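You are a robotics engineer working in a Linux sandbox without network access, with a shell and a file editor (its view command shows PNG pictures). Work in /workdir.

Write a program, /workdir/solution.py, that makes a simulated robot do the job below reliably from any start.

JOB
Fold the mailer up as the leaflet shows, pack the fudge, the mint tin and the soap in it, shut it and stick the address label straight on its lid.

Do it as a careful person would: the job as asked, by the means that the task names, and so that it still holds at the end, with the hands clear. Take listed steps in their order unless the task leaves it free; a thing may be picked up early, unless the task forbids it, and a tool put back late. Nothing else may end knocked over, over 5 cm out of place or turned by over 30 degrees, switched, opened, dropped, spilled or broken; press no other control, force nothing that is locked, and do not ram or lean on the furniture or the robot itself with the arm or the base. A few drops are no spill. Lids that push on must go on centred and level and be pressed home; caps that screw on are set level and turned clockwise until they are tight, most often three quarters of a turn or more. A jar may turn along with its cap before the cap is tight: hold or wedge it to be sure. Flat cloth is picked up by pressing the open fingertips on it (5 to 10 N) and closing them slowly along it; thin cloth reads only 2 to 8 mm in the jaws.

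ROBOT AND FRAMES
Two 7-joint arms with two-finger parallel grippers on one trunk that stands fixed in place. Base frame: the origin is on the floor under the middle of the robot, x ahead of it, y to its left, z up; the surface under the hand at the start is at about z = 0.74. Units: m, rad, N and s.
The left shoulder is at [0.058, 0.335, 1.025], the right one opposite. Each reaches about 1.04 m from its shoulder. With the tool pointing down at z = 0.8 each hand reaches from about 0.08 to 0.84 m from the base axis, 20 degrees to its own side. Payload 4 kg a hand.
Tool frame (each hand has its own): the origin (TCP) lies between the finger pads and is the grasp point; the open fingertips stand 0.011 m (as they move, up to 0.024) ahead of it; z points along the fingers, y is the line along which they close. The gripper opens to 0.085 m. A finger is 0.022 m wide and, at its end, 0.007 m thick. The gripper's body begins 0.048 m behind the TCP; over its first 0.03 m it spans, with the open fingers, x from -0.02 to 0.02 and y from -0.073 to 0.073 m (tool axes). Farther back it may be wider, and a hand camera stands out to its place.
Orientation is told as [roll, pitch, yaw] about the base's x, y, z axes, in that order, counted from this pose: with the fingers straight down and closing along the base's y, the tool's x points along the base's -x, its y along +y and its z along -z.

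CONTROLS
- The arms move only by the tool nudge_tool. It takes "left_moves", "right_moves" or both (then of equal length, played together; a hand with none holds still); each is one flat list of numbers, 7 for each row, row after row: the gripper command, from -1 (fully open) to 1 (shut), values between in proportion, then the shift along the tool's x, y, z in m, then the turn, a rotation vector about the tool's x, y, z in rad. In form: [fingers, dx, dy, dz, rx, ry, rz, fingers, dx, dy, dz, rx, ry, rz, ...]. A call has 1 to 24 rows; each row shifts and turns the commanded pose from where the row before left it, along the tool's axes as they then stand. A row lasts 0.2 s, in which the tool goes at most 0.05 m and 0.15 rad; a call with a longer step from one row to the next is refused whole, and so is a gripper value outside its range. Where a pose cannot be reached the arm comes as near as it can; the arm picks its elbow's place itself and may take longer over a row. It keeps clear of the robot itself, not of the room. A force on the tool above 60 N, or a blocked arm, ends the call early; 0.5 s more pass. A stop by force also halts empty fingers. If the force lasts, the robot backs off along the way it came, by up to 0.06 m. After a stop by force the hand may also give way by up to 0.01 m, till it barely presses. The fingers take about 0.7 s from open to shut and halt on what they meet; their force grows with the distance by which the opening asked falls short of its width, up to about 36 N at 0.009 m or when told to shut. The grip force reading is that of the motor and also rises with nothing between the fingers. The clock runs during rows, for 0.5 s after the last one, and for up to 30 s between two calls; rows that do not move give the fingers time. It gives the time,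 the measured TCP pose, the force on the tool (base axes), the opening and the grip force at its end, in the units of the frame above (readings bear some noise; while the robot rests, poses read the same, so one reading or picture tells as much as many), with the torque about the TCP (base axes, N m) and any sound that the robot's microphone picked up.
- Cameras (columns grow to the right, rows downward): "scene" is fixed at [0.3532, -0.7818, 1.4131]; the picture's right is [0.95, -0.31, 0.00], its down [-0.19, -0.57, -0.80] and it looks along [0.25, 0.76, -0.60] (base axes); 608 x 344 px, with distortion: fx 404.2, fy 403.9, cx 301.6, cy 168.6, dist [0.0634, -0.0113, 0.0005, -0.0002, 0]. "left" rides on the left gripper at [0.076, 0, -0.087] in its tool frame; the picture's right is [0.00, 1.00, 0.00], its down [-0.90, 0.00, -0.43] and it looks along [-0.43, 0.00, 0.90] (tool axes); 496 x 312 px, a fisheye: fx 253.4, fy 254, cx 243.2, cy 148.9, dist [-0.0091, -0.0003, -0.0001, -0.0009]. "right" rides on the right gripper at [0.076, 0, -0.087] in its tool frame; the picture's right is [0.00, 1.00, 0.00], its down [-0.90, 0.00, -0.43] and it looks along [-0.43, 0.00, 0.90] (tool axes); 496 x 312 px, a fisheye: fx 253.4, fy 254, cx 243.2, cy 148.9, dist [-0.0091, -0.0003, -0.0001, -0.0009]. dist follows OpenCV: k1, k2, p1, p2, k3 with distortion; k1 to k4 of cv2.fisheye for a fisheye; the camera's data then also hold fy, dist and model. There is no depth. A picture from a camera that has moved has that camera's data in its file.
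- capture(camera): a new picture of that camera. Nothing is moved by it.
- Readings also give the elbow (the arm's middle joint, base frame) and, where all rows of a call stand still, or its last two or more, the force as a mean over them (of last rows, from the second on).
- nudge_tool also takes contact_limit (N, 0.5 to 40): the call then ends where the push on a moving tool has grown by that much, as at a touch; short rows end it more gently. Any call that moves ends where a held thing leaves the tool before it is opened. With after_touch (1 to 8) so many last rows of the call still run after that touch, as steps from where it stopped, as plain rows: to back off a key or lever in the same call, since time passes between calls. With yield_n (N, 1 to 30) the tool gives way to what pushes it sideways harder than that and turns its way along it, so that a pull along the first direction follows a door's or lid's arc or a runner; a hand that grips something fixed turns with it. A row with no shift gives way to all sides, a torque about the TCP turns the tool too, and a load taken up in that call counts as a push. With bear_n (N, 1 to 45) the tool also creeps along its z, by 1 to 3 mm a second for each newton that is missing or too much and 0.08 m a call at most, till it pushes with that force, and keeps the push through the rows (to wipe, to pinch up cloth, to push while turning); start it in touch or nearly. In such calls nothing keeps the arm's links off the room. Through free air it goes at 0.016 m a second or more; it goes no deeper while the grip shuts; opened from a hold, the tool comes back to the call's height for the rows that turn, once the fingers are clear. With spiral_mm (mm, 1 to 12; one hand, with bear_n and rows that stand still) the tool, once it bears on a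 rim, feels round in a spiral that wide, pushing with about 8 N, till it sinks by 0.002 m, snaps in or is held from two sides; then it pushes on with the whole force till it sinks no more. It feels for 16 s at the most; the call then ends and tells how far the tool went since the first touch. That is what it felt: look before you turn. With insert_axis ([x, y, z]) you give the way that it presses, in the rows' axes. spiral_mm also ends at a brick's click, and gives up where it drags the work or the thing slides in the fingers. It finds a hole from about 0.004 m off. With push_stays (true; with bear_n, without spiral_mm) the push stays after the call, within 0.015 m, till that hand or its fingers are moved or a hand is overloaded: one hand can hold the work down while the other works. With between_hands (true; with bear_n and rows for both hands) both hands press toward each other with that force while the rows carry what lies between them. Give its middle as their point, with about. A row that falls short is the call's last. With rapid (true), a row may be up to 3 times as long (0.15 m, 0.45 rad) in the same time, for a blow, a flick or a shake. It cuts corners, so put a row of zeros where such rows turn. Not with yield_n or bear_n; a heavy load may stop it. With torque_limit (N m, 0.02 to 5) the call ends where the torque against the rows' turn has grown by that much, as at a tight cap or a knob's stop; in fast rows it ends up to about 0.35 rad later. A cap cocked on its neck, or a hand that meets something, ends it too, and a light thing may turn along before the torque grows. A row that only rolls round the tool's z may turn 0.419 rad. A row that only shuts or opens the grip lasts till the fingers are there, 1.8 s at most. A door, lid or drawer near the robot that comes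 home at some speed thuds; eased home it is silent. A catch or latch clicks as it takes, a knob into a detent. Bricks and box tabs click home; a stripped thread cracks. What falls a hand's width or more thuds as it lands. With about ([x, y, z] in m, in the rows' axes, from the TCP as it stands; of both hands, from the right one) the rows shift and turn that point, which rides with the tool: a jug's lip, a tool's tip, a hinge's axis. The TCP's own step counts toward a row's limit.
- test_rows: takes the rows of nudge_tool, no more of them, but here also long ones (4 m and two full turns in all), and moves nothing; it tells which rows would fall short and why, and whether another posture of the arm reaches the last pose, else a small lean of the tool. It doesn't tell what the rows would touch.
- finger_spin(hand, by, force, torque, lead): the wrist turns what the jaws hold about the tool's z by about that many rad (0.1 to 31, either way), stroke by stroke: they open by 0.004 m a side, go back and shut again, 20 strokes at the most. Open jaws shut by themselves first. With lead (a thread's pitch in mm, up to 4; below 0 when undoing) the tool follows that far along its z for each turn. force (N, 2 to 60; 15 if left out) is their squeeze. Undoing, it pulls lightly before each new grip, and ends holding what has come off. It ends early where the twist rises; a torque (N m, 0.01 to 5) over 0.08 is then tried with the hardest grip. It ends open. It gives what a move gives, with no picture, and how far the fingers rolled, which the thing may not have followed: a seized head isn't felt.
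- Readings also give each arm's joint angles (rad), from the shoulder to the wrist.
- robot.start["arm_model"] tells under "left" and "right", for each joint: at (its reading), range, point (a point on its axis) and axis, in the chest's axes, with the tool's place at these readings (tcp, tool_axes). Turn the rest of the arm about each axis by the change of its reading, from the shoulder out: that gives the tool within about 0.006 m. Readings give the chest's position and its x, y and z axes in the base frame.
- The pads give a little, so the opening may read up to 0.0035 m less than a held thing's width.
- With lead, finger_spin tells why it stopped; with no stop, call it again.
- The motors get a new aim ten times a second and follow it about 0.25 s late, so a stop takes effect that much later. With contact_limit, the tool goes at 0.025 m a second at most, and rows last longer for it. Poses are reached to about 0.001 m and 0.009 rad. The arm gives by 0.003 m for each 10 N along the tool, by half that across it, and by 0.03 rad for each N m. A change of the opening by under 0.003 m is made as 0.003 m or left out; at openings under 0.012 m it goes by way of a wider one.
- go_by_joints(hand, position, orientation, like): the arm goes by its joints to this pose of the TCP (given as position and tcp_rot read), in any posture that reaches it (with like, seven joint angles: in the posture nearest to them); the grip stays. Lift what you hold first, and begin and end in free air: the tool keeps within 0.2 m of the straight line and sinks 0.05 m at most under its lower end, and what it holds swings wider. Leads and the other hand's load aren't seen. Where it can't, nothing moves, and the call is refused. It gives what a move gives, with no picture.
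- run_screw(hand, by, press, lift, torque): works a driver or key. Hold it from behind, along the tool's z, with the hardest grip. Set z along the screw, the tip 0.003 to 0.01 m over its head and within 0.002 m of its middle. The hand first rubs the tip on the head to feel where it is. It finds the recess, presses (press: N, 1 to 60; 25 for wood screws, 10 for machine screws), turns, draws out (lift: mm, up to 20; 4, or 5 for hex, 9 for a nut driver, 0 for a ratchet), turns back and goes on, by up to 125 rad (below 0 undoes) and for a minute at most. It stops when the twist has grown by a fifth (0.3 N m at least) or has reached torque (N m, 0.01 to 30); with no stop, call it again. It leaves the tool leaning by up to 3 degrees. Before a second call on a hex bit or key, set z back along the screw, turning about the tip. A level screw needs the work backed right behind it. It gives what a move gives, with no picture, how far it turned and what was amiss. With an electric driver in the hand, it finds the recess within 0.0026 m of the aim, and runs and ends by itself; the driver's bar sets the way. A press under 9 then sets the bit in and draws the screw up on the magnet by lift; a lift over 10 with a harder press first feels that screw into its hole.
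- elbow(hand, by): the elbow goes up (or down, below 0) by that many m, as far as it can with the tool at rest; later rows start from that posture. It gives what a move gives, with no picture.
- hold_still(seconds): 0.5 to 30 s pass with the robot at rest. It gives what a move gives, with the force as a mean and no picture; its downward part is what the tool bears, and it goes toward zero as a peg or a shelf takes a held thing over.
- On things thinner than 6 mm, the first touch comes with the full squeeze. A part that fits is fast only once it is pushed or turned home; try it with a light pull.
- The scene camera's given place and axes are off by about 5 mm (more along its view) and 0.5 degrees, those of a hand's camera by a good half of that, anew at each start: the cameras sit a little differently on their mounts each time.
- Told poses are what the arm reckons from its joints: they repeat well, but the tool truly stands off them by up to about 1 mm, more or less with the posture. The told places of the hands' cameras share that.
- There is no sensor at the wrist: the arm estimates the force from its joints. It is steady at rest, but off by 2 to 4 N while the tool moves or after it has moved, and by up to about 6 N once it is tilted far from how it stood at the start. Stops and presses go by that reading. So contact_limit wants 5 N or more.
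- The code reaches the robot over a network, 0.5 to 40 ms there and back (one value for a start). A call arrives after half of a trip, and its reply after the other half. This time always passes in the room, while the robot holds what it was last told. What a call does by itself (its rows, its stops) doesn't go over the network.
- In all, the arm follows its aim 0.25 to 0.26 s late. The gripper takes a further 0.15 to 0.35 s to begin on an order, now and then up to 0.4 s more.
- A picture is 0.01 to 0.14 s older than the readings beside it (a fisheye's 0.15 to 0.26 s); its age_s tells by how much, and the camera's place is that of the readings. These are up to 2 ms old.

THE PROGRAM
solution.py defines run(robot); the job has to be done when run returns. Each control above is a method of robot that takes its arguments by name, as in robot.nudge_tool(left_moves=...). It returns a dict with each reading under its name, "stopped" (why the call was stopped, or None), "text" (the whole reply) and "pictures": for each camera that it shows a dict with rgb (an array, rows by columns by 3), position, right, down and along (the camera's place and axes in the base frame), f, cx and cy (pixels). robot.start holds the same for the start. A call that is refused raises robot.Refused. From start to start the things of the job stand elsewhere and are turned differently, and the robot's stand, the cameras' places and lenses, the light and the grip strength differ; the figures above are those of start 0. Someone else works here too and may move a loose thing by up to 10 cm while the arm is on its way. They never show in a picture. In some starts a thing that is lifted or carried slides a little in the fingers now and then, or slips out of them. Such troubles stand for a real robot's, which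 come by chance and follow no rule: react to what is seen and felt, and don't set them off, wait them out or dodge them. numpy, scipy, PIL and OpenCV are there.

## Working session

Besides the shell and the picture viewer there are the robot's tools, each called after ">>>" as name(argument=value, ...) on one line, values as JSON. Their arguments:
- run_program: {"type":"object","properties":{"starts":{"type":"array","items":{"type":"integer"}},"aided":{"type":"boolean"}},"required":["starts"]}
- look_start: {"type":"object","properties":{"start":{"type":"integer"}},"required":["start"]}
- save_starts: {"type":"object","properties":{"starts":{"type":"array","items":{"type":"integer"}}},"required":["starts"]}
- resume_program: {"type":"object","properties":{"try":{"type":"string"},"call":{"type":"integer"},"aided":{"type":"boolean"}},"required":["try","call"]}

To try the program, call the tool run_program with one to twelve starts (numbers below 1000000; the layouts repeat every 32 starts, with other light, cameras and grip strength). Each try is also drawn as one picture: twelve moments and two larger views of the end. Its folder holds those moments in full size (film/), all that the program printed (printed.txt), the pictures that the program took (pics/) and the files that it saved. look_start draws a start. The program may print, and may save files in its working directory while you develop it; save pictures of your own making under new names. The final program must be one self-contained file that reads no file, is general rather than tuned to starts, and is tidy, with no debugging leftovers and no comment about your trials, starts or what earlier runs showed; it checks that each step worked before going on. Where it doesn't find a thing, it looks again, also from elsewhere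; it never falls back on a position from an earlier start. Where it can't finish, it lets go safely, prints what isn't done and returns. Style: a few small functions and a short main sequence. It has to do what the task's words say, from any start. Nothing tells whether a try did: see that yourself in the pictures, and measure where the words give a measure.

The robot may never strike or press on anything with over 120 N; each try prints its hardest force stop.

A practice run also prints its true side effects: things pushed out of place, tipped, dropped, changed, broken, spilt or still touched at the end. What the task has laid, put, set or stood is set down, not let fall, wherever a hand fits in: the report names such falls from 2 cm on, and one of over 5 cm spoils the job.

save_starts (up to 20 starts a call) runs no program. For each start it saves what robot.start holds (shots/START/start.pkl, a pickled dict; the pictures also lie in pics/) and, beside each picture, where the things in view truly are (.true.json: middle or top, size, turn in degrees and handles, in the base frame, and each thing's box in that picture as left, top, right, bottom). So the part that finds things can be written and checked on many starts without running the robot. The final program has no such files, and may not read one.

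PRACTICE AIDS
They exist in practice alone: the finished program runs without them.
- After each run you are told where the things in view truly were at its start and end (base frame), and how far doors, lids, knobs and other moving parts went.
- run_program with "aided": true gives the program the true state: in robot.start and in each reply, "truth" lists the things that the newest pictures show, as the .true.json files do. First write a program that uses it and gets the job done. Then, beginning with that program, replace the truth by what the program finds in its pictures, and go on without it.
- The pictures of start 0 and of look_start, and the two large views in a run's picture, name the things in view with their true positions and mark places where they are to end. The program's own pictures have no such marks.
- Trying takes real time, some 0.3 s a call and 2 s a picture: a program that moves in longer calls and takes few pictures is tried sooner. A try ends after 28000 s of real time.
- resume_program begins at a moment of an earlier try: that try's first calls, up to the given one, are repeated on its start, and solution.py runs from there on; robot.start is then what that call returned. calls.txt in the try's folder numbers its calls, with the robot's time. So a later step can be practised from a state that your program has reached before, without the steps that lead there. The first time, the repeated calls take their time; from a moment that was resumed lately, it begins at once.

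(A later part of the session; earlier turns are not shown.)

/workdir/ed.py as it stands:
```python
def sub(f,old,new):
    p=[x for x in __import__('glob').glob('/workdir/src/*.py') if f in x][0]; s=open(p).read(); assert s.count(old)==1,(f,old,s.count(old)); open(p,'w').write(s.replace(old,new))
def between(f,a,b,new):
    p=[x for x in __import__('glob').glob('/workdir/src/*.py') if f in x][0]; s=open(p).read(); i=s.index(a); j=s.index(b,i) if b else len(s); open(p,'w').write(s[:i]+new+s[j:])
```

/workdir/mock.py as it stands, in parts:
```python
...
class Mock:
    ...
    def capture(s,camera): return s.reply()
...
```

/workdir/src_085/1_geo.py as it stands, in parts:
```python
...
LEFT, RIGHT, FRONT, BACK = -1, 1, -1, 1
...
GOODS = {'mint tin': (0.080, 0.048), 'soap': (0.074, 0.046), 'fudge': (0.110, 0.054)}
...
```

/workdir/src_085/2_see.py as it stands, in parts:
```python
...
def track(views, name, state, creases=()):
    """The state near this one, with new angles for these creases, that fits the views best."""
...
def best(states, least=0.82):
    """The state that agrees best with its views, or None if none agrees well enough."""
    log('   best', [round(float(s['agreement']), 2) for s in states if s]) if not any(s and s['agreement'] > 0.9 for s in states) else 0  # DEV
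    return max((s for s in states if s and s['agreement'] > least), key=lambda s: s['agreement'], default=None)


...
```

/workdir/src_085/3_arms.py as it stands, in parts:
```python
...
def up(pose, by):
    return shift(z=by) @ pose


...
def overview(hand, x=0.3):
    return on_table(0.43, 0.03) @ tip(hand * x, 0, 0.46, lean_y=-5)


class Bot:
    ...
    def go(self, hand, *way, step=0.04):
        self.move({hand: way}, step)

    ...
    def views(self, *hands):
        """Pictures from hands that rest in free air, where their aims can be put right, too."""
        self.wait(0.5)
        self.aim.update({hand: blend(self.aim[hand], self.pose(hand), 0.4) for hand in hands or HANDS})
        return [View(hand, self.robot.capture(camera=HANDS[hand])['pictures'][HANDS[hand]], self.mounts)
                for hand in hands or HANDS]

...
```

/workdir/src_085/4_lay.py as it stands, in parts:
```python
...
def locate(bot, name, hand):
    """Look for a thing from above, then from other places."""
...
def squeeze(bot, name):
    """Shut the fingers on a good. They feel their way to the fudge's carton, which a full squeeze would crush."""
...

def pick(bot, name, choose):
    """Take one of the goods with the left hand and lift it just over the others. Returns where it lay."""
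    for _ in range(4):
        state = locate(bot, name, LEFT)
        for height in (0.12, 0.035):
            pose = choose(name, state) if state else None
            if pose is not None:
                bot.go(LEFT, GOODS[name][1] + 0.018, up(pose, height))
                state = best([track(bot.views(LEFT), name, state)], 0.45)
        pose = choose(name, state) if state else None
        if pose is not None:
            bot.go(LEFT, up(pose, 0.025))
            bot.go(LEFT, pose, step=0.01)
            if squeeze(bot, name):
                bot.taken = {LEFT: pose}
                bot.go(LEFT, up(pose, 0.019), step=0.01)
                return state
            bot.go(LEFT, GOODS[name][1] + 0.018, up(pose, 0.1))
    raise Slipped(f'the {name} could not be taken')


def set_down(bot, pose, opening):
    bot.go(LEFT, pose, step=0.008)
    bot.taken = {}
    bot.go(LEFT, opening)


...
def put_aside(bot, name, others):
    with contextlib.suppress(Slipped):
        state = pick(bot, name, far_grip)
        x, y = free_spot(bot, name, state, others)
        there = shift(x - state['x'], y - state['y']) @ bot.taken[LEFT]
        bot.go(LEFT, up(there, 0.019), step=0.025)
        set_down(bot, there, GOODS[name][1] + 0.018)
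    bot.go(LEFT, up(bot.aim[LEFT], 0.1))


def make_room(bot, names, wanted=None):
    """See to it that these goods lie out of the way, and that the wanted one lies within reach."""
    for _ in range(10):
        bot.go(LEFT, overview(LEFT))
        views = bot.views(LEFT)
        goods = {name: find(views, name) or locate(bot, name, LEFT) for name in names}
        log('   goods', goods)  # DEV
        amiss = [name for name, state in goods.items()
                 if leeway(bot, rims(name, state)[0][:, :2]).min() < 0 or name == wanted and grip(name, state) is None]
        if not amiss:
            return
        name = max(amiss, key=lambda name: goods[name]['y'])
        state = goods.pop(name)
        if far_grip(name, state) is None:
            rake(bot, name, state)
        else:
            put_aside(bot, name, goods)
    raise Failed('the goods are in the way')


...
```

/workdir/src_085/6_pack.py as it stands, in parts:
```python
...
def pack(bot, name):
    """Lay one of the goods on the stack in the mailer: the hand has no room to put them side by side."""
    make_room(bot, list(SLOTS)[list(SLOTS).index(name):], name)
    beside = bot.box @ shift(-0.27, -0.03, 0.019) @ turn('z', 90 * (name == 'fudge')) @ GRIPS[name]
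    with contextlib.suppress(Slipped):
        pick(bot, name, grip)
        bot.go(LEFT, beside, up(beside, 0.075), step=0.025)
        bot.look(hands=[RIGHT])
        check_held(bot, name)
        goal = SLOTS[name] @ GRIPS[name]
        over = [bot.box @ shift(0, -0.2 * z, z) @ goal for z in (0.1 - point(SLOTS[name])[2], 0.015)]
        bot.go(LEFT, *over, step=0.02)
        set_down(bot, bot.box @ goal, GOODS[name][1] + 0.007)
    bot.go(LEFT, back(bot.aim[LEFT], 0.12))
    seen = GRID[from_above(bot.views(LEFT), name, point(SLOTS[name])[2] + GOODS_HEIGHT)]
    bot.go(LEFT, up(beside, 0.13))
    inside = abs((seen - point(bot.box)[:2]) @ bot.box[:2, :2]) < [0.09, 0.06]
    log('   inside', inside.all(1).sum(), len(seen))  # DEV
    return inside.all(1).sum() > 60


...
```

>>> run_program(starts=[400,401,402,403,404,405,406,407,408,409,410,411])

```text
start 400: the program ran to its end; ended at 1012 s after 569 calls; force stops 0; side effects: none; picture: runs/085_start400/film.png
truly, at the start (base frame, m): mailer middle [0.58, -0.083, 0.741], turned -9.0 degrees; fudge middle [0.687, 0.426, 0.748], turned -1.0 degrees; mailer inside top [0.581, -0.079, 0.743], turned -9.0 degrees; mint tin middle [0.397, 0.107, 0.748], turned -81.0 degrees; soap middle [0.629, 0.287, 0.748], turned -160.0 degrees; address label middle [0.441, -0.389, 0.816], turned -75.0 degrees; mailer front wall middle [0.565, -0.175, 0.741], turned to 0.0 degrees (shut 90.0, open 0.0); mailer left front ear middle [0.446, -0.154, 0.741], turned to -0.0 degrees (shut 90.0, open 0.0); label feeder middle [0.473, -0.38, 0.777], turned -75.0 degrees; mailer left outer wall middle [0.449, -0.062, 0.741], turned to -0.0 degrees (shut 90.0, open 0.0); mailer left lid wing middle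 [0.498, 0.118, 0.741], turned to 0.0 degrees (shut 90.0, open 0.0); mailer left wall top middle [0.411, -0.056, 0.741], turned to -0.0 degrees (shut 90.0, open 0.0); mailer right front ear middle [0.685, -0.193, 0.741], turned to -0.0 degrees (shut 90.0, open 0.0); mailer tuck flap middle [0.623, 0.188, 0.741], turned to -0.0 degrees (shut 90.0, open 0.0); mailer left inner wall middle [0.375, -0.05, 0.741], turned to -0.0 degrees (shut 90.0, open 0.0); mailer lid middle [0.609, 0.1, 0.741], turned to -0.0 degrees (shut 90.0, open 0.0)
truly, at the end (base frame, m): address label middle [0.535, 0.0, 0.81], turned -92.0 degrees
truly, parts that move: mailer front wall turns from 90 (shut) to 0 (open) degrees: 0 at the start, 0 to 142.8 on the way, 89.4 at the end; mailer left front ear turns from 90 (shut) to 0 (open) degrees: -0 at the start, -16.9 to 156.6 on the way, 89.5 at the end; mailer left outer wall turns from 90 (shut) to 0 (open) degrees: -0 at the start, -0 to 90.5 on the way, 89.6 at the end; mailer left lid wing turns from 90 (shut) to 0 (open) degrees: 0 at the start, 0 to 161.4 on the way, 89.2 at the end; mailer left wall top turns from 90 (shut) to 0 (open) degrees: -0 at the start, -0 to 94 on the way, 89.7 at the end; mailer right front ear turns from 90 (shut) to 0 (open) degrees: -0 at the start, -1.2 to 156.2 on the way, 89.6 at the end; mailer tuck flap turns from 90 (shut) to 0 (open) degrees: -0 at the start, -0.1 to 127 on the way, 88.1 at the end; mailer left inner wall turns from 90 (shut) to 0 (open) degrees: -0 at the start, -0 to 154.5 on the way, 89.7 at the end

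start 401: the program ran to its end; ended at 996 s after 567 calls; force stops 0; side effects: none; picture: runs/085_start401/film.png
truly, at the start (base frame, m): mailer middle [0.527, 0.079, 0.741], turned -103.0 degrees; fudge middle [0.626, 0.457, 0.748], turned -88.0 degrees; mailer inside top [0.531, 0.078, 0.743], turned -103.0 degrees; mint tin middle [0.707, 0.326, 0.748], turned 136.0 degrees; soap middle [0.455, 0.33, 0.748], turned 109.0 degrees; address label middle [0.519, -0.302, 0.816], turned -127.0 degrees; mailer left inner wall middle [0.573, 0.282, 0.741], turned to 0.0 degrees (shut 90.0, open 0.0); mailer left wall top middle [0.565, 0.246, 0.741], turned to 0.0 degrees (shut 90.0, open 0.0); mailer left front ear middle [0.464, 0.218, 0.741], turned to -0.0 degrees (shut 90.0, open 0.0); mailer right wall top middle [0.489, -0.087, 0.741], turned to 0.0 degrees (shut 90.0, open 0.0); mailer right inner wall middle [0.481, -0.124, 0.741], turned to 0.0 degrees (shut 90.0, open 0.0); mailer right outer wall middle [0.498, -0.051, 0.741], turned to -0.0 degrees (shut 90.0, open 0.0); mailer right front ear middle [0.411, -0.019, 0.741], turned to -0.0 degrees (shut 90.0, open 0.0); mailer left outer wall middle [0.557, 0.209, 0.741], turned to -0.0 degrees (shut 90.0, open 0.0); mailer right back ear middle [0.59, -0.06, 0.741], turned to 0.0 degrees (shut 90.0, open 0.0); mailer front wall middle [0.436, 0.1, 0.741], turned to 0.0 degrees (shut 90.0, open 0.0)
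truly, at the end (base frame, m): address label middle [0.535, 0.006, 0.811], turned -91.0 degrees
truly, parts that move: mailer left inner wall turns from 90 (shut) to 0 (open) degrees: 0 at the start, 0 to 154.5 on the way, 89.7 at the end; mailer left wall top turns from 90 (shut) to 0 (open) degrees: 0 at the start, 0 to 94 on the way, 89.7 at the end; mailer left front ear turns from 90 (shut) to 0 (open) degrees: -0 at the start, -17.6 to 157.2 on the way, 89.5 at the end; mailer right wall top turns from 90 (shut) to 0 (open) degrees: 0 at the start, 0 to 94 on the way, 90.8 at the end; mailer right inner wall turns from 90 (shut) to 0 (open) degrees: 0 at the start, 0 to 154.6 on the way, 88.6 at the end; mailer right outer wall turns from 90 (shut) to 0 (open) degrees: -0 at the start, -0 to 90.5 on the way, 89.6 at the end; mailer right front ear turns from 90 (shut) to 0 (open) degrees: -0 at the start, -4.9 to 157.2 on the way, 89.5 at the end; mailer left outer wall turns from 90 (shut) to 0 (open) degrees: -0 at the start, -0 to 90.5 on the way, 89.6 at the end

start 402: the program ran to its end; ended at 1028 s after 583 calls; force stops 0; side effects: none; picture: runs/085_start402/film.png
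truly, at the start (base frame, m): mailer middle [0.634, 0.065, 0.741], turned 140.0 degrees; fudge middle [0.733, 0.349, 0.748], turned 84.0 degrees; mailer inside top [0.631, 0.062, 0.743], turned 140.0 degrees; mint tin middle [0.508, 0.338, 0.748], turned -108.0 degrees; soap middle [0.456, 0.428, 0.748], turned 169.0 degrees; address label middle [0.518, -0.36, 0.816], turned -90.0 degrees; mailer right front ear middle [0.599, 0.213, 0.741], turned to -0.0 degrees (shut 90.0, open 0.0); mailer right lid wing middle [0.429, -0.007, 0.741], turned to 0.0 degrees (shut 90.0, open 0.0); mailer right inner wall middle [0.473, 0.197, 0.741], turned to 0.0 degrees (shut 90.0, open 0.0); mailer right wall top middle [0.502, 0.174, 0.741], turned to 0.0 degrees (shut 90.0, open 0.0); mailer right outer wall middle [0.531, 0.149, 0.741], turned to -0.0 degrees (shut 90.0, open 0.0); mailer tuck flap middle [0.46, -0.146, 0.741], turned to -0.0 degrees (shut 90.0, open 0.0); mailer right back ear middle [0.482, 0.071, 0.741], turned to 0.0 degrees (shut 90.0, open 0.0); mailer lid middle [0.516, -0.078, 0.741], turned to -0.0 degrees (shut 90.0, open 0.0); mailer back wall middle [0.574, -0.007, 0.741], turned to -0.0 degrees (shut 90.0, open 0.0); mailer front wall middle [0.693, 0.137, 0.741], turned to 0.0 degrees (shut 90.0, open 0.0)
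truly, at the end (base frame, m): address label middle [0.534, 0.003, 0.81], turned -92.0 degrees
truly, parts that move: mailer right front ear turns from 90 (shut) to 0 (open) degrees: -0 at the start, -5.1 to 159 on the way, 89.7 at the end; mailer right lid wing turns from 90 (shut) to 0 (open) degrees: 0 at the start, 0 to 155.7 on the way, 91.6 at the end; mailer right inner wall turns from 90 (shut) to 0 (open) degrees: 0 at the start, 0 to 154.6 on the way, 88.4 at the end; mailer right wall top turns from 90 (shut) to 0 (open) degrees: 0 at the start, 0 to 94 on the way, 91 at the end; mailer right outer wall turns from 90 (shut) to 0 (open) degrees: -0 at the start, -0 to 90.5 on the way, 89.6 at the end; mailer tuck flap turns from 90 (shut) to 0 (open) degrees: -0 at the start, -0.2 to 128.8 on the way, 88.1 at the end; mailer right back ear turns from 90 (shut) to 0 (open) degrees: 0 at the start, -5.4 to 152.2 on the way, 89.5 at the end; mailer lid turns from 90 (shut) to 0 (open) degrees: -0 at the start, -3.3 to 91.5 on the way, 91.4 at the end

start 403: the program ran to its end; ended at 1002 s after 562 calls; force stops 0; side effects: none; picture: runs/085_start403/film.png
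truly, at the start (base frame, m): mailer middle [0.55, -0.092, 0.741], turned -77.0 degrees; fudge middle [0.61, 0.241, 0.748], turned -161.0 degrees; mailer inside top [0.554, -0.091, 0.743], turned -77.0 degrees; mint tin middle [0.574, 0.365, 0.748], turned 138.0 degrees; soap middle [0.728, 0.177, 0.748], turned 177.0 degrees; address label middle [0.718, -0.457, 0.816], turned -52.0 degrees; mailer left inner wall middle [0.504, 0.111, 0.741], turned to 0.0 degrees (shut 90.0, open 0.0); mailer right front ear middle [0.488, -0.231, 0.741], turned to -0.0 degrees (shut 90.0, open 0.0); mailer front wall middle [0.46, -0.113, 0.741], turned to 0.0 degrees (shut 90.0, open 0.0); mailer left wall top middle [0.512, 0.075, 0.741], turned to 0.0 degrees (shut 90.0, open 0.0); mailer right outer wall middle [0.58, -0.222, 0.741], turned to -0.0 degrees (shut 90.0, open 0.0); mailer left outer wall middle [0.521, 0.038, 0.741], turned to -0.0 degrees (shut 90.0, open 0.0); mailer right wall top middle [0.589, -0.258, 0.741], turned to 0.0 degrees (shut 90.0, open 0.0); mailer left front ear middle [0.434, 0.006, 0.741], turned to -0.0 degrees (shut 90.0, open 0.0); mailer right inner wall middle [0.597, -0.295, 0.741], turned to 0.0 degrees (shut 90.0, open 0.0); mailer left back ear middle [0.613, 0.047, 0.741], turned to 0.0 degrees (shut 90.0, open 0.0)
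truly, at the end (base frame, m): address label middle [0.535, 0.001, 0.81], turned -91.0 degrees
truly, parts that move: mailer left inner wall turns from 90 (shut) to 0 (open) degrees: 0 at the start, 0 to 154.6 on the way, 89.7 at the end; mailer right front ear turns from 90 (shut) to 0 (open) degrees: -0 at the start, -4.6 to 157.6 on the way, 89.6 at the end; mailer front wall turns from 90 (shut) to 0 (open) degrees: 0 at the start, 0 to 143.6 on the way, 89.4 at the end; mailer left wall top turns from 90 (shut) to 0 (open) degrees: 0 at the start, 0 to 94.1 on the way, 89.7 at the end; mailer right outer wall turns from 90 (shut) to 0 (open) degrees: -0 at the start, -0 to 90.5 on the way, 89.6 at the end; mailer left outer wall turns from 90 (shut) to 0 (open) degrees: -0 at the start, -0 to 90.5 on the way, 89.6 at the end; mailer right wall top turns from 90 (shut) to 0 (open) degrees: 0 at the start, 0 to 94 on the way, 90.4 at the end; mailer left front ear turns from 90 (shut) to 0 (open) degrees: -0 at the start, -16.7 to 157.5 on the way, 89.5 at the end

start 404: the program ran to its end; ended at 733 s after 445 calls; force stops 0; side effects: none; picture: runs/085_start404/film.png
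truly, at the start (base frame, m): mailer middle [0.602, 0.019, 0.741], turned -127.0 degrees; fudge middle [0.805, 0.319, 0.748], turned -144.0 degrees; mailer inside top [0.605, 0.017, 0.743], turned -127.0 degrees; mint tin middle [0.631, 0.282, 0.748], turned 61.0 degrees; soap middle [0.536, 0.377, 0.748], turned 87.0 degrees; address label middle [0.609, -0.344, 0.816], turned -88.0 degrees; mailer right inner wall middle [0.477, -0.147, 0.741], turned to 0.0 degrees (shut 90.0, open 0.0); mailer right wall top middle [0.5, -0.117, 0.741], turned to 0.0 degrees (shut 90.0, open 0.0); mailer left front ear middle [0.601, 0.172, 0.741], turned to -0.0 degrees (shut 90.0, open 0.0); mailer right outer wall middle [0.522, -0.087, 0.741], turned to -0.0 degrees (shut 90.0, open 0.0); mailer right back ear middle [0.603, -0.133, 0.741], turned to 0.0 degrees (shut 90.0, open 0.0); mailer right front ear middle [0.456, -0.022, 0.741], turned to -0.0 degrees (shut 90.0, open 0.0); label feeder middle [0.642, -0.343, 0.777], turned -88.0 degrees; mailer right lid wing middle [0.683, -0.182, 0.741], turned to 0.0 degrees (shut 90.0, open 0.0); mailer left inner wall middle [0.727, 0.186, 0.741], turned to 0.0 degrees (shut 90.0, open 0.0); mailer left wall top middle [0.705, 0.156, 0.741], turned to 0.0 degrees (shut 90.0, open 0.0)
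truly, at the end (base frame, m): mailer middle [0.53, 0.022, 0.741], turned -90.0 degrees; fudge middle [0.884, 0.374, 0.748], turned -147.0 degrees; mailer inside top [0.534, 0.022, 0.743], turned -90.0 degrees; mint tin middle [0.535, 0.022, 0.751], turned 0.0 degrees; soap middle [0.538, 0.022, 0.767], turned 0.0 degrees; address label middle [0.609, -0.344, 0.816], turned -88.0 degrees; mailer tuck flap middle [0.591, 0.022, 0.956], turned to 0.0 degrees (shut 90.0, open 0.0); mailer right lid wing middle [0.59, -0.091, 0.868], turned to 0.0 degrees (shut 90.0, open 0.0); mailer left lid wing middle [0.591, 0.135, 0.868], turned to 0.0 degrees (shut 90.0, open 0.0)
truly, parts that move: mailer right inner wall turns from 90 (shut) to 0 (open) degrees: 0 at the start, -0.3 to 154.6 on the way, 86.9 at the end; mailer right wall top turns from 90 (shut) to 0 (open) degrees: 0 at the start, 0 to 94 on the way, 92.5 at the end; mailer left front ear turns from 90 (shut) to 0 (open) degrees: -0 at the start, -15.9 to 157.1 on the way, 89.5 at the end; mailer right outer wall turns from 90 (shut) to 0 (open) degrees: -0 at the start, -0 to 90.5 on the way, 89.6 at the end; mailer right back ear turns from 90 (shut) to 0 (open) degrees: 0 at the start, -5.8 to 152.1 on the way, 89.5 at the end; mailer right front ear turns from 90 (shut) to 0 (open) degrees: -0 at the start, -3.4 to 157.6 on the way, 89.5 at the end; mailer right lid wing turns from 90 (shut) to 0 (open) degrees: 0 at the start, 0 to 0 on the way, 0 at the end; mailer left inner wall turns from 90 (shut) to 0 (open) degrees: 0 at the start, 0 to 154.5 on the way, 90.7 at the end
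Stopped: a pose is out of reach. Not done: pack goods, shut mailer, label mailer

start 405: the program ran to its end; ended at 1024 s after 582 calls; force stops 0; side effects: none; picture: runs/085_start405/film.png
truly, at the start (base frame, m): mailer middle [0.505, -0.048, 0.741], turned -54.0 degrees; fudge middle [0.374, 0.287, 0.748], turned 60.0 degrees; mailer inside top [0.509, -0.045, 0.743], turned -54.0 degrees; mint tin middle [0.698, 0.299, 0.748], turned -178.0 degrees; soap middle [0.53, 0.321, 0.748], turned -82.0 degrees; address label middle [0.548, -0.394, 0.816], turned -113.0 degrees; mailer right front ear middle [0.503, -0.2, 0.741], turned to -0.0 degrees (shut 90.0, open 0.0); mailer right outer wall middle [0.584, -0.155, 0.741], turned to -0.0 degrees (shut 90.0, open 0.0); mailer right wall top middle [0.607, -0.185, 0.741], turned to 0.0 degrees (shut 90.0, open 0.0); mailer front wall middle [0.43, -0.103, 0.741], turned to 0.0 degrees (shut 90.0, open 0.0); mailer right inner wall middle [0.629, -0.215, 0.741], turned to 0.0 degrees (shut 90.0, open 0.0); mailer right back ear middle [0.651, -0.091, 0.741], turned to 0.0 degrees (shut 90.0, open 0.0); mailer left lid wing middle [0.588, 0.153, 0.741], turned to 0.0 degrees (shut 90.0, open 0.0); label feeder middle [0.579, -0.407, 0.777], turned -113.0 degrees; mailer back wall middle [0.581, 0.008, 0.741], turned to -0.0 degrees (shut 90.0, open 0.0); mailer left back ear middle [0.508, 0.105, 0.741], turned to 0.0 degrees (shut 90.0, open 0.0)
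truly, at the end (base frame, m): address label middle [0.532, 0.002, 0.81], turned -91.0 degrees
truly, parts that move: mailer right front ear turns from 90 (shut) to 0 (open) degrees: -0 at the start, -1.1 to 155.6 on the way, 89.6 at the end; mailer right outer wall turns from 90 (shut) to 0 (open) degrees: -0 at the start, -0 to 90.5 on the way, 89.6 at the end; mailer right wall top turns from 90 (shut) to 0 (open) degrees: 0 at the start, 0 to 94 on the way, 91.1 at the end; mailer front wall turns from 90 (shut) to 0 (open) degrees: 0 at the start, 0 to 143.3 on the way, 89.4 at the end; mailer right inner wall turns from 90 (shut) to 0 (open) degrees: 0 at the start, -0.2 to 154.6 on the way, 88.3 at the end; mailer right back ear turns from 90 (shut) to 0 (open) degrees: 0 at the start, -2.8 to 150.4 on the way, 89.5 at the end; mailer left lid wing turns from 90 (shut) to 0 (open) degrees: 0 at the start, 0 to 160.1 on the way, 89.2 at the end; mailer back wall turns from 90 (shut) to 0 (open) degrees: -0 at the start, -0 to 143.3 on the way, 90.4 at the end

start 406: the program ran to its end; ended at 1021 s after 561 calls; force stops 0; side effects: none; picture: runs/085_start406/film.png
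truly, at the start (base frame, m): mailer middle [0.519, -0.096, 0.741], turned -101.0 degrees; fudge middle [0.762, 0.332, 0.748], turned 163.0 degrees; mailer inside top [0.523, -0.097, 0.743], turned -101.0 degrees; mint tin middle [0.61, 0.315, 0.748], turned 33.0 degrees; soap middle [0.802, 0.153, 0.748], turned 66.0 degrees; address label middle [0.694, -0.358, 0.816], turned -111.0 degrees; mailer left inner wall middle [0.56, 0.108, 0.741], turned to 0.0 degrees (shut 90.0, open 0.0); mailer right front ear middle [0.405, -0.197, 0.741], turned to -0.0 degrees (shut 90.0, open 0.0); mailer right outer wall middle [0.493, -0.227, 0.741], turned to -0.0 degrees (shut 90.0, open 0.0); mailer left wall top middle [0.553, 0.071, 0.741], turned to 0.0 degrees (shut 90.0, open 0.0); mailer front wall middle [0.428, -0.078, 0.741], turned to 0.0 degrees (shut 90.0, open 0.0); mailer right wall top middle [0.486, -0.264, 0.741], turned to 0.0 degrees (shut 90.0, open 0.0); mailer left front ear middle [0.453, 0.041, 0.741], turned to -0.0 degrees (shut 90.0, open 0.0); mailer right inner wall middle [0.478, -0.3, 0.741], turned to 0.0 degrees (shut 90.0, open 0.0); mailer left outer wall middle [0.545, 0.034, 0.741], turned to -0.0 degrees (shut 90.0, open 0.0); mailer right back ear middle [0.586, -0.233, 0.741], turned to 0.0 degrees (shut 90.0, open 0.0)
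truly, at the end (base frame, m): address label middle [0.533, 0.002, 0.81], turned -91.0 degrees
truly, parts that move: mailer left inner wall turns from 90 (shut) to 0 (open) degrees: 0 at the start, -0.1 to 154.4 on the way, 89.5 at the end; mailer right front ear turns from 90 (shut) to 0 (open) degrees: -0 at the start, -1.2 to 156.7 on the way, 89.6 at the end; mailer right outer wall turns from 90 (shut) to 0 (open) degrees: -0 at the start, -0 to 90.5 on the way, 89.6 at the end; mailer left wall top turns from 90 (shut) to 0 (open) degrees: 0 at the start, 0 to 94 on the way, 90 at the end; mailer front wall turns from 90 (shut) to 0 (open) degrees: 0 at the start, 0 to 143 on the way, 89.4 at the end; mailer right wall top turns from 90 (shut) to 0 (open) degrees: 0 at the start, 0 to 94 on the way, 90.8 at the end; mailer left front ear turns from 90 (shut) to 0 (open) degrees: -0 at the start, -16.4 to 156.7 on the way, 89.5 at the end; mailer right inner wall turns from 90 (shut) to 0 (open) degrees: 0 at the start, -0.1 to 154.6 on the way, 88.6 at the end

start 407: the program ran to its end; ended at 631 s after 370 calls; force stops 1, the hardest at 60 N; side effects: none; picture: runs/085_start407/film.png
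truly, at the start (base frame, m): mailer middle [0.607, -0.022, 0.741], turned 56.0 degrees; fudge middle [0.747, 0.353, 0.748], turned -156.0 degrees; mailer inside top [0.603, -0.019, 0.743], turned 56.0 degrees; mint tin middle [0.533, 0.402, 0.748], turned -68.0 degrees; soap middle [0.448, 0.457, 0.748], turned -89.0 degrees; address label middle [0.523, -0.341, 0.816], turned -119.0 degrees; mailer left back ear middle [0.462, -0.071, 0.741], turned to 0.0 degrees (shut 90.0, open 0.0); mailer left wall top middle [0.511, -0.163, 0.741], turned to 0.0 degrees (shut 90.0, open 0.0); mailer left outer wall middle [0.532, -0.132, 0.741], turned to -0.0 degrees (shut 90.0, open 0.0); mailer left inner wall middle [0.49, -0.194, 0.741], turned to 0.0 degrees (shut 90.0, open 0.0); mailer left lid wing middle [0.39, -0.011, 0.741], turned to 0.0 degrees (shut 90.0, open 0.0); mailer right lid wing middle [0.516, 0.176, 0.741], turned to 0.0 degrees (shut 90.0, open 0.0); mailer back wall middle [0.529, 0.031, 0.741], turned to -0.0 degrees (shut 90.0, open 0.0); mailer tuck flap middle [0.38, 0.132, 0.741], turned to -0.0 degrees (shut 90.0, open 0.0); mailer left front ear middle [0.615, -0.174, 0.741], turned to -0.0 degrees (shut 90.0, open 0.0); mailer lid middle [0.453, 0.082, 0.741], turned to -0.0 degrees (shut 90.0, open 0.0)
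truly, at the end (base frame, m): mailer middle [0.492, 0.128, 0.741], turned -79.0 degrees; fudge middle [0.657, 0.617, 0.748], turned -156.0 degrees; mailer inside top [0.496, 0.129, 0.743], turned -79.0 degrees; mint tin middle [0.584, 0.461, 0.748], turned -68.0 degrees; soap middle [0.417, 0.498, 0.748], turned -89.0 degrees; address label middle [0.523, -0.341, 0.816], turned -119.0 degrees; mailer tuck flap middle [0.551, 0.14, 0.956], turned to 0.0 degrees (shut 90.0, open 0.0); mailer left lid wing middle [0.529, 0.25, 0.868], turned to 0.1 degrees (shut 90.0, open 0.0); mailer lid middle [0.551, 0.14, 0.868], turned to 0.4 degrees (shut 90.0, open 0.0); mailer left wall top middle [0.474, 0.221, 0.81], turned to 90.7 degrees (shut 90.0, open 0.0)
truly, parts that move: mailer left back ear turns from 90 (shut) to 0 (open) degrees: 0 at the start, -17.8 to 152.8 on the way, 89.5 at the end; mailer left wall top turns from 90 (shut) to 0 (open) degrees: 0 at the start, 0 to 94 on the way, 90.7 at the end; mailer left outer wall turns from 90 (shut) to 0 (open) degrees: -0 at the start, -0 to 90.5 on the way, 89.6 at the end; mailer left inner wall turns from 90 (shut) to 0 (open) degrees: 0 at the start, 0 to 154.5 on the way, 88.7 at the end; mailer left lid wing turns from 90 (shut) to 0 (open) degrees: 0 at the start, 0 to 0.1 on the way, 0.1 at the end; mailer right lid wing turns from 90 (shut) to 0 (open) degrees: 0 at the start, 0 to 0.1 on the way, 0.1 at the end; mailer back wall turns from 90 (shut) to 0 (open) degrees: -0 at the start, -0.1 to 143.3 on the way, 89.3 at the end; mailer tuck flap turns from 90 (shut) to 0 (open) degrees: -0 at the start, -0 to -0 on the way, 0 at the end
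Stopped: stopped in row 11 (right hand): the force on the tool passed its limit at 60 N (the readings are from after the stop); the commanded pose is now the measured one. Not done: fold tray, pack goods, shut mailer, label mailer

start 408: the program ran to its end; ended at 1032 s after 575 calls; force stops 0; side effects: none; picture: runs/085_start408/film.png
truly, at the start (base frame, m): mailer middle [0.644, 0.153, 0.741], turned 153.0 degrees; fudge middle [0.644, 0.436, 0.748], turned 161.0 degrees; mailer inside top [0.642, 0.149, 0.743], turned 153.0 degrees; mint tin middle [0.411, 0.462, 0.748], turned 83.0 degrees; soap middle [0.47, 0.358, 0.748], turned 134.0 degrees; address label middle [0.429, -0.294, 0.816], turned -115.0 degrees; mailer right lid wing middle [0.459, 0.04, 0.741], turned to 0.0 degrees (shut 90.0, open 0.0); mailer right front ear middle [0.579, 0.29, 0.741], turned to -0.0 degrees (shut 90.0, open 0.0); mailer right inner wall middle [0.459, 0.248, 0.741], turned to 0.0 degrees (shut 90.0, open 0.0); mailer right wall top middle [0.492, 0.231, 0.741], turned to 0.0 degrees (shut 90.0, open 0.0); mailer right outer wall middle [0.526, 0.214, 0.741], turned to -0.0 degrees (shut 90.0, open 0.0); mailer tuck flap middle [0.519, -0.09, 0.741], turned to -0.0 degrees (shut 90.0, open 0.0); mailer right back ear middle [0.494, 0.127, 0.741], turned to 0.0 degrees (shut 90.0, open 0.0); mailer lid middle [0.559, -0.012, 0.741], turned to -0.0 degrees (shut 90.0, open 0.0); mailer back wall middle [0.601, 0.07, 0.741], turned to -0.0 degrees (shut 90.0, open 0.0); mailer front wall middle [0.687, 0.236, 0.741], turned to 0.0 degrees (shut 90.0, open 0.0)
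truly, at the end (base frame, m): address label middle [0.532, 0.006, 0.81], turned -90.0 degrees; label feeder middle [0.459, -0.308, 0.777], turned -115.0 degrees
truly, parts that move: mailer right lid wing turns from 90 (shut) to 0 (open) degrees: 0 at the start, 0 to 156.4 on the way, 92.6 at the end; mailer right front ear turns from 90 (shut) to 0 (open) degrees: -0 at the start, -4.8 to 158.1 on the way, 89.7 at the end; mailer right inner wall turns from 90 (shut) to 0 (open) degrees: 0 at the start, -0.1 to 154.6 on the way, 88.6 at the end; mailer right wall top turns from 90 (shut) to 0 (open) degrees: 0 at the start, 0 to 94 on the way, 90.8 at the end; mailer right outer wall turns from 90 (shut) to 0 (open) degrees: -0 at the start, -0 to 90.5 on the way, 89.6 at the end; mailer tuck flap turns from 90 (shut) to 0 (open) degrees: -0 at the start, -0.3 to 127.3 on the way, 88.3 at the end; mailer right back ear turns from 90 (shut) to 0 (open) degrees: 0 at the start, -5.4 to 150.4 on the way, 89.5 at the end; mailer lid turns from 90 (shut) to 0 (open) degrees: -0 at the start, -3.6 to 91.5 on the way, 91.3 at the end

start 409: the program ran to its end; ended at 1001 s after 562 calls; force stops 0; side effects: post label is still touched; picture: runs/085_start409/film.png
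truly, at the start (base frame, m): mailer middle [0.53, 0.167, 0.741], turned -140.0 degrees; fudge middle [0.514, 0.49, 0.748], turned -5.0 degrees; mailer inside top [0.532, 0.164, 0.743], turned -140.0 degrees; mint tin middle [0.672, 0.433, 0.748], turned -62.0 degrees; soap middle [0.423, 0.365, 0.748], turned -6.0 degrees; address label middle [0.577, -0.295, 0.816], turned -80.0 degrees; mailer right inner wall middle [0.37, 0.033, 0.741], turned to 0.0 degrees (shut 90.0, open 0.0); mailer right wall top middle [0.399, 0.057, 0.741], turned to -0.0 degrees (shut 90.0, open 0.0); mailer right outer wall middle [0.428, 0.081, 0.741], turned to -0.0 degrees (shut 90.0, open 0.0); mailer right back ear middle [0.496, 0.018, 0.741], turned to 0.0 degrees (shut 90.0, open 0.0); mailer right front ear middle [0.377, 0.159, 0.741], turned to -0.0 degrees (shut 90.0, open 0.0); mailer right lid wing middle [0.563, -0.048, 0.741], turned to 0.0 degrees (shut 90.0, open 0.0); mailer back wall middle [0.59, 0.095, 0.741], turned to -0.0 degrees (shut 90.0, open 0.0); mailer front wall middle [0.469, 0.238, 0.741], turned to 0.0 degrees (shut 90.0, open 0.0); mailer left front ear middle [0.563, 0.315, 0.741], turned to -0.0 degrees (shut 90.0, open 0.0); mailer lid middle [0.649, 0.025, 0.741], turned to -0.0 degrees (shut 90.0, open 0.0)
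truly, at the end (base frame, m): address label middle [0.397, 0.36, 1.194], turned 90.0 degrees
truly, parts that move: mailer right inner wall turns from 90 (shut) to 0 (open) degrees: 0 at the start, 0 to 154.7 on the way, 88.4 at the end; mailer right wall top turns from 90 (shut) to 0 (open) degrees: -0 at the start, -0 to 94.1 on the way, 91 at the end; mailer right outer wall turns from 90 (shut) to 0 (open) degrees: -0 at the start, -0 to 90.5 on the way, 89.6 at the end; mailer right back ear turns from 90 (shut) to 0 (open) degrees: 0 at the start, -5.2 to 151.8 on the way, 89.5 at the end; mailer right front ear turns from 90 (shut) to 0 (open) degrees: -0 at the start, -6.1 to 157.5 on the way, 89.7 at the end; mailer right lid wing turns from 90 (shut) to 0 (open) degrees: 0 at the start, 0 to 158 on the way, 93.5 at the end; mailer back wall turns from 90 (shut) to 0 (open) degrees: -0 at the start, -0 to 143.6 on the way, 90.3 at the end; mailer front wall turns from 90 (shut) to 0 (open) degrees: 0 at the start, 0 to 144.2 on the way, 89.4 at the end
Stopped: the label is not stuck on straight. Not done: label mailer

start 410: the program ran to its end; ended at 1044 s after 594 calls; force stops 0; side effects: none; picture: runs/085_start410/film.png
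truly, at the start (base frame, m): mailer middle [0.606, -0.095, 0.741], turned 7.0 degrees; fudge middle [0.677, 0.324, 0.748], turned 30.0 degrees; mailer inside top [0.605, -0.091, 0.743], turned 7.0 degrees; mint tin middle [0.521, 0.367, 0.748], turned -12.0 degrees; soap middle [0.447, 0.269, 0.748], turned -15.0 degrees; address label middle [0.592, -0.445, 0.816], turned -63.0 degrees; mailer tuck flap middle [0.572, 0.176, 0.741], turned to -0.0 degrees (shut 90.0, open 0.0); mailer left wall top middle [0.436, -0.116, 0.741], turned to 0.0 degrees (shut 90.0, open 0.0); mailer left outer wall middle [0.474, -0.112, 0.741], turned to -0.0 degrees (shut 90.0, open 0.0); mailer left inner wall middle [0.399, -0.121, 0.741], turned to 0.0 degrees (shut 90.0, open 0.0); mailer left lid wing middle [0.471, 0.075, 0.741], turned to 0.0 degrees (shut 90.0, open 0.0); mailer left back ear middle [0.474, -0.019, 0.741], turned to 0.0 degrees (shut 90.0, open 0.0); mailer left front ear middle [0.497, -0.202, 0.741], turned to -0.0 degrees (shut 90.0, open 0.0); mailer lid middle [0.583, 0.089, 0.741], turned to -0.0 degrees (shut 90.0, open 0.0); mailer back wall middle [0.594, -0.002, 0.741], turned to -0.0 degrees (shut 90.0, open 0.0); mailer front wall middle [0.617, -0.188, 0.741], turned to 0.0 degrees (shut 90.0, open 0.0)
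truly, at the end (base frame, m): address label middle [0.535, 0.0, 0.811], turned -91.0 degrees
truly, parts that move: mailer tuck flap turns from 90 (shut) to 0 (open) degrees: -0 at the start, -0 to 127.7 on the way, 88.5 at the end; mailer left wall top turns from 90 (shut) to 0 (open) degrees: 0 at the start, 0 to 94.1 on the way, 89.8 at the end; mailer left outer wall turns from 90 (shut) to 0 (open) degrees: -0 at the start, -0 to 90.5 on the way, 89.6 at the end; mailer left inner wall turns from 90 (shut) to 0 (open) degrees: 0 at the start, 0 to 154.3 on the way, 89.6 at the end; mailer left lid wing turns from 90 (shut) to 0 (open) degrees: 0 at the start, 0 to 160.4 on the way, 89.2 at the end; mailer left back ear turns from 90 (shut) to 0 (open) degrees: 0 at the start, -17.1 to 150.6 on the way, 89.5 at the end; mailer left front ear turns from 90 (shut) to 0 (open) degrees: -0 at the start, -16.1 to 156.4 on the way, 89.5 at the end; mailer lid turns from 90 (shut) to 0 (open) degrees: -0 at the start, -3.3 to 91.5 on the way, 91.1 at the end

start 411: the program ran to its end; ended at 940 s after 520 calls; force stops 0; side effects: none; picture: runs/085_start411/film.png
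truly, at the start (base frame, m): mailer middle [0.471, 0.101, 0.741], turned -88.0 degrees; fudge middle [0.661, 0.299, 0.748], turned -17.0 degrees; mailer inside top [0.475, 0.101, 0.743], turned -88.0 degrees; mint tin middle [0.513, 0.459, 0.748], turned -68.0 degrees; soap middle [0.376, 0.459, 0.748], turned -82.0 degrees; address label middle [0.487, -0.3, 0.816], turned -119.0 degrees; mailer right front ear middle [0.383, -0.024, 0.741], turned to -0.0 degrees (shut 90.0, open 0.0); mailer right outer wall middle [0.475, -0.032, 0.741], turned to -0.0 degrees (shut 90.0, open 0.0); mailer right wall top middle [0.477, -0.07, 0.741], turned to 0.0 degrees (shut 90.0, open 0.0); mailer right inner wall middle [0.478, -0.107, 0.741], turned to 0.0 degrees (shut 90.0, open 0.0); mailer front wall middle [0.378, 0.097, 0.741], turned to 0.0 degrees (shut 90.0, open 0.0); mailer right back ear middle [0.567, -0.018, 0.741], turned to 0.0 degrees (shut 90.0, open 0.0); mailer left inner wall middle [0.464, 0.309, 0.741], turned to 0.0 degrees (shut 90.0, open 0.0); mailer left wall top middle [0.465, 0.271, 0.741], turned to 0.0 degrees (shut 90.0, open 0.0); mailer left outer wall middle [0.466, 0.233, 0.741], turned to -0.0 degrees (shut 90.0, open 0.0); mailer left front ear middle [0.375, 0.219, 0.741], turned to -0.0 degrees (shut 90.0, open 0.0)
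truly, at the end (base frame, m): address label middle [0.534, 0.001, 0.81], turned -91.0 degrees
truly, parts that move: mailer right front ear turns from 90 (shut) to 0 (open) degrees: -0 at the start, -5.2 to 157 on the way, 89.6 at the end; mailer right outer wall turns from 90 (shut) to 0 (open) degrees: -0 at the start, -0 to 90.5 on the way, 89.6 at the end; mailer right wall top turns from 90 (shut) to 0 (open) degrees: 0 at the start, 0 to 94 on the way, 90.8 at the end; mailer right inner wall turns from 90 (shut) to 0 (open) degrees: 0 at the start, -0.1 to 154.7 on the way, 88.6 at the end; mailer front wall turns from 90 (shut) to 0 (open) degrees: 0 at the start, 0 to 143.8 on the way, 89.4 at the end; mailer right back ear turns from 90 (shut) to 0 (open) degrees: 0 at the start, -5.2 to 151.1 on the way, 89.5 at the end; mailer left inner wall turns from 90 (shut) to 0 (open) degrees: 0 at the start, 0 to 154.4 on the way, 89.3 at the end; mailer left wall top turns from 90 (shut) to 0 (open) degrees: 0 at the start, 0 to 94 on the way, 90.1 at the end
```

```bash
cd /workdir; for r in 404 407 409; do echo $r; tail -48 runs/085_start$r/calls.txt | awk '{printf "%s:%s%s ", $1,int($2),substr($4,1,1)}'; echo; ls runs/085_start$r/pics/*.png | tail -9 | xargs -n1 basename | tr '\n' ' '; echo; done
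```

```text
404
398:675h 399:675c 400:676n 401:677h 402:677c 403:678n 404:679n 405:681n 406:682n 407:685n 408:686n 409:687h 410:687c 411:689h 412:689c 413:693n 414:694n 415:695n 416:697n 417:698h 418:698c 419:700n 420:702n 421:703h 422:703c 423:704n 424:705h 425:705c 426:711n 427:712n 428:713h 429:713c 430:715n 431:716h 432:716c 433:722n 434:723n 435:724h 436:724c 437:725n 438:726h 439:726c 440:727n 441:728h 442:728c 443:730n 444:731n 445:733n 
459_left.png 465_left.png 469_left.png 472_left.png 477_left.png 480_left.png 484_left.png 487_left.png 490_left.png 
407
323:557n 324:558n 325:560n 326:561n 327:563n 328:566n 329:567n 330:570n 331:575h 332:576n 333:577n 334:579n 335:580n 336:580n 337:581n 338:582n 339:583n 340:584n 341:587h 342:588n 343:589n 344:590n 345:592n 346:593h 347:593c 348:597n 349:598n 350:599n 351:601n 352:602h 353:602c 354:603c 355:606n 356:608n 357:608n 358:609n 359:610h 360:610c 361:614n 362:615n 363:618n 364:619n 365:620n 366:622n 367:624n 368:626n 369:627n 370:631n 
340_left.png 341_right.png 347_left.png 360_left.png 369_left.png 395_left.png 401_left.png 402_right.png 408_right.png 
409
515:913c 516:916n 517:917h 518:917c 519:922n 520:923h 521:923c 522:926n 523:927h 524:927c 525:931n 526:932h 527:932c 528:933n 529:935n 530:936n 531:942n 532:943h 533:943c 534:943n 535:944h 536:944c 537:948n 538:951n 539:957n 540:959n 541:960h 542:960c 543:964n 544:967n 545:968n 546:970n 547:975n 548:977n 549:977n 550:979n 551:980n 552:982n 553:983n 554:985n 555:988n 556:989h 557:989c 558:991n 559:992n 560:997n 561:999n 562:1001n 
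568_right.png 571_right.png 574_right.png 577_right.png 580_right.png 586_right.png 589_left.png 596_left.png 611_left.png 
```

```bash
cd /workdir && cat > last.py <<'E'
"""last.py RUN N [SKIP]: sheet of the last N pictures that a run took"""
import sys,glob,cv2,numpy as np
F=sorted(glob.glob(f'runs/{sys.argv[1]}/pics/*.png')); n=int(sys.argv[2]); k=int(sys.argv[3]) if len(sys.argv)>3 else 0; F=F[len(F)-n-k:len(F)-k]
I=[cv2.putText(cv2.resize(cv2.imread(f),(496,312)),f.split('/')[-1],(3,16),0,.55,(0,0,255),2) for f in F]
while len(I)%3: I.append(I[0]*0)
cv2.imwrite('v/a.png',np.vstack([np.hstack(I[i:i+3]) for i in range(0,len(I),3)]))
E
python3 last.py 085_start404 6
```

```text
(no output)
```

View /workdir/v/a.png

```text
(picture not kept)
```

```bash
cd /workdir && python3 - <<'E'
from ed import *
between('4_',"def pick(","def set_down(",'''def pick(bot, name, choose):
    """Take one of the goods with the left hand and lift it just over the others. Returns where it lay, or None."""
    state = locate(bot, name, LEFT)
    for height in (0.12, 0.035, 0.025):
        pose = choose(name, state) if state else None
        if pose is None:
            return None
        bot.go(LEFT, GOODS[name][1] + 0.018, up(pose, height))
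        if height > 0.03:
            state = best([track(bot.views(LEFT), name, state)], 0.45)
    bot.go(LEFT, pose, step=0.01)
    if not squeeze(bot, name):
        bot.go(LEFT, GOODS[name][1] + 0.018, up(pose, 0.1))
        return None
    bot.taken = {LEFT: pose}
    bot.go(LEFT, up(pose, 0.019), step=0.01)
    return state


''')
sub('4_',"""        state = pick(bot, name, far_grip)
""","""        state = pick(bot, name, far_grip)
        if not state:
            return
""")
sub('4_',"""    for _ in range(10):
        bot.go(LEFT, overview(LEFT))""","""    for _ in range(16):
        bot.go(LEFT, overview(LEFT))""")
sub('6_',"""        pick(bot, name, grip)
""","""        if not pick(bot, name, grip):
            return False
""")
sub('6_',"tries=5","tries=8")
E
cat > solution.py <<'E'
def run(robot):
    s = robot.start
    print({k: s[k] for k in s if k.startswith('right_')}, s['stopped'])
    print([(t['name'][7:], t['now']) for t in s.get('truth', []) if 'now' in t])
    robot.capture(camera='left'); robot.capture(camera='right'); robot.capture(camera='scene')
E
python3 last.py 085_start407 6
```

```text
(no output)
```

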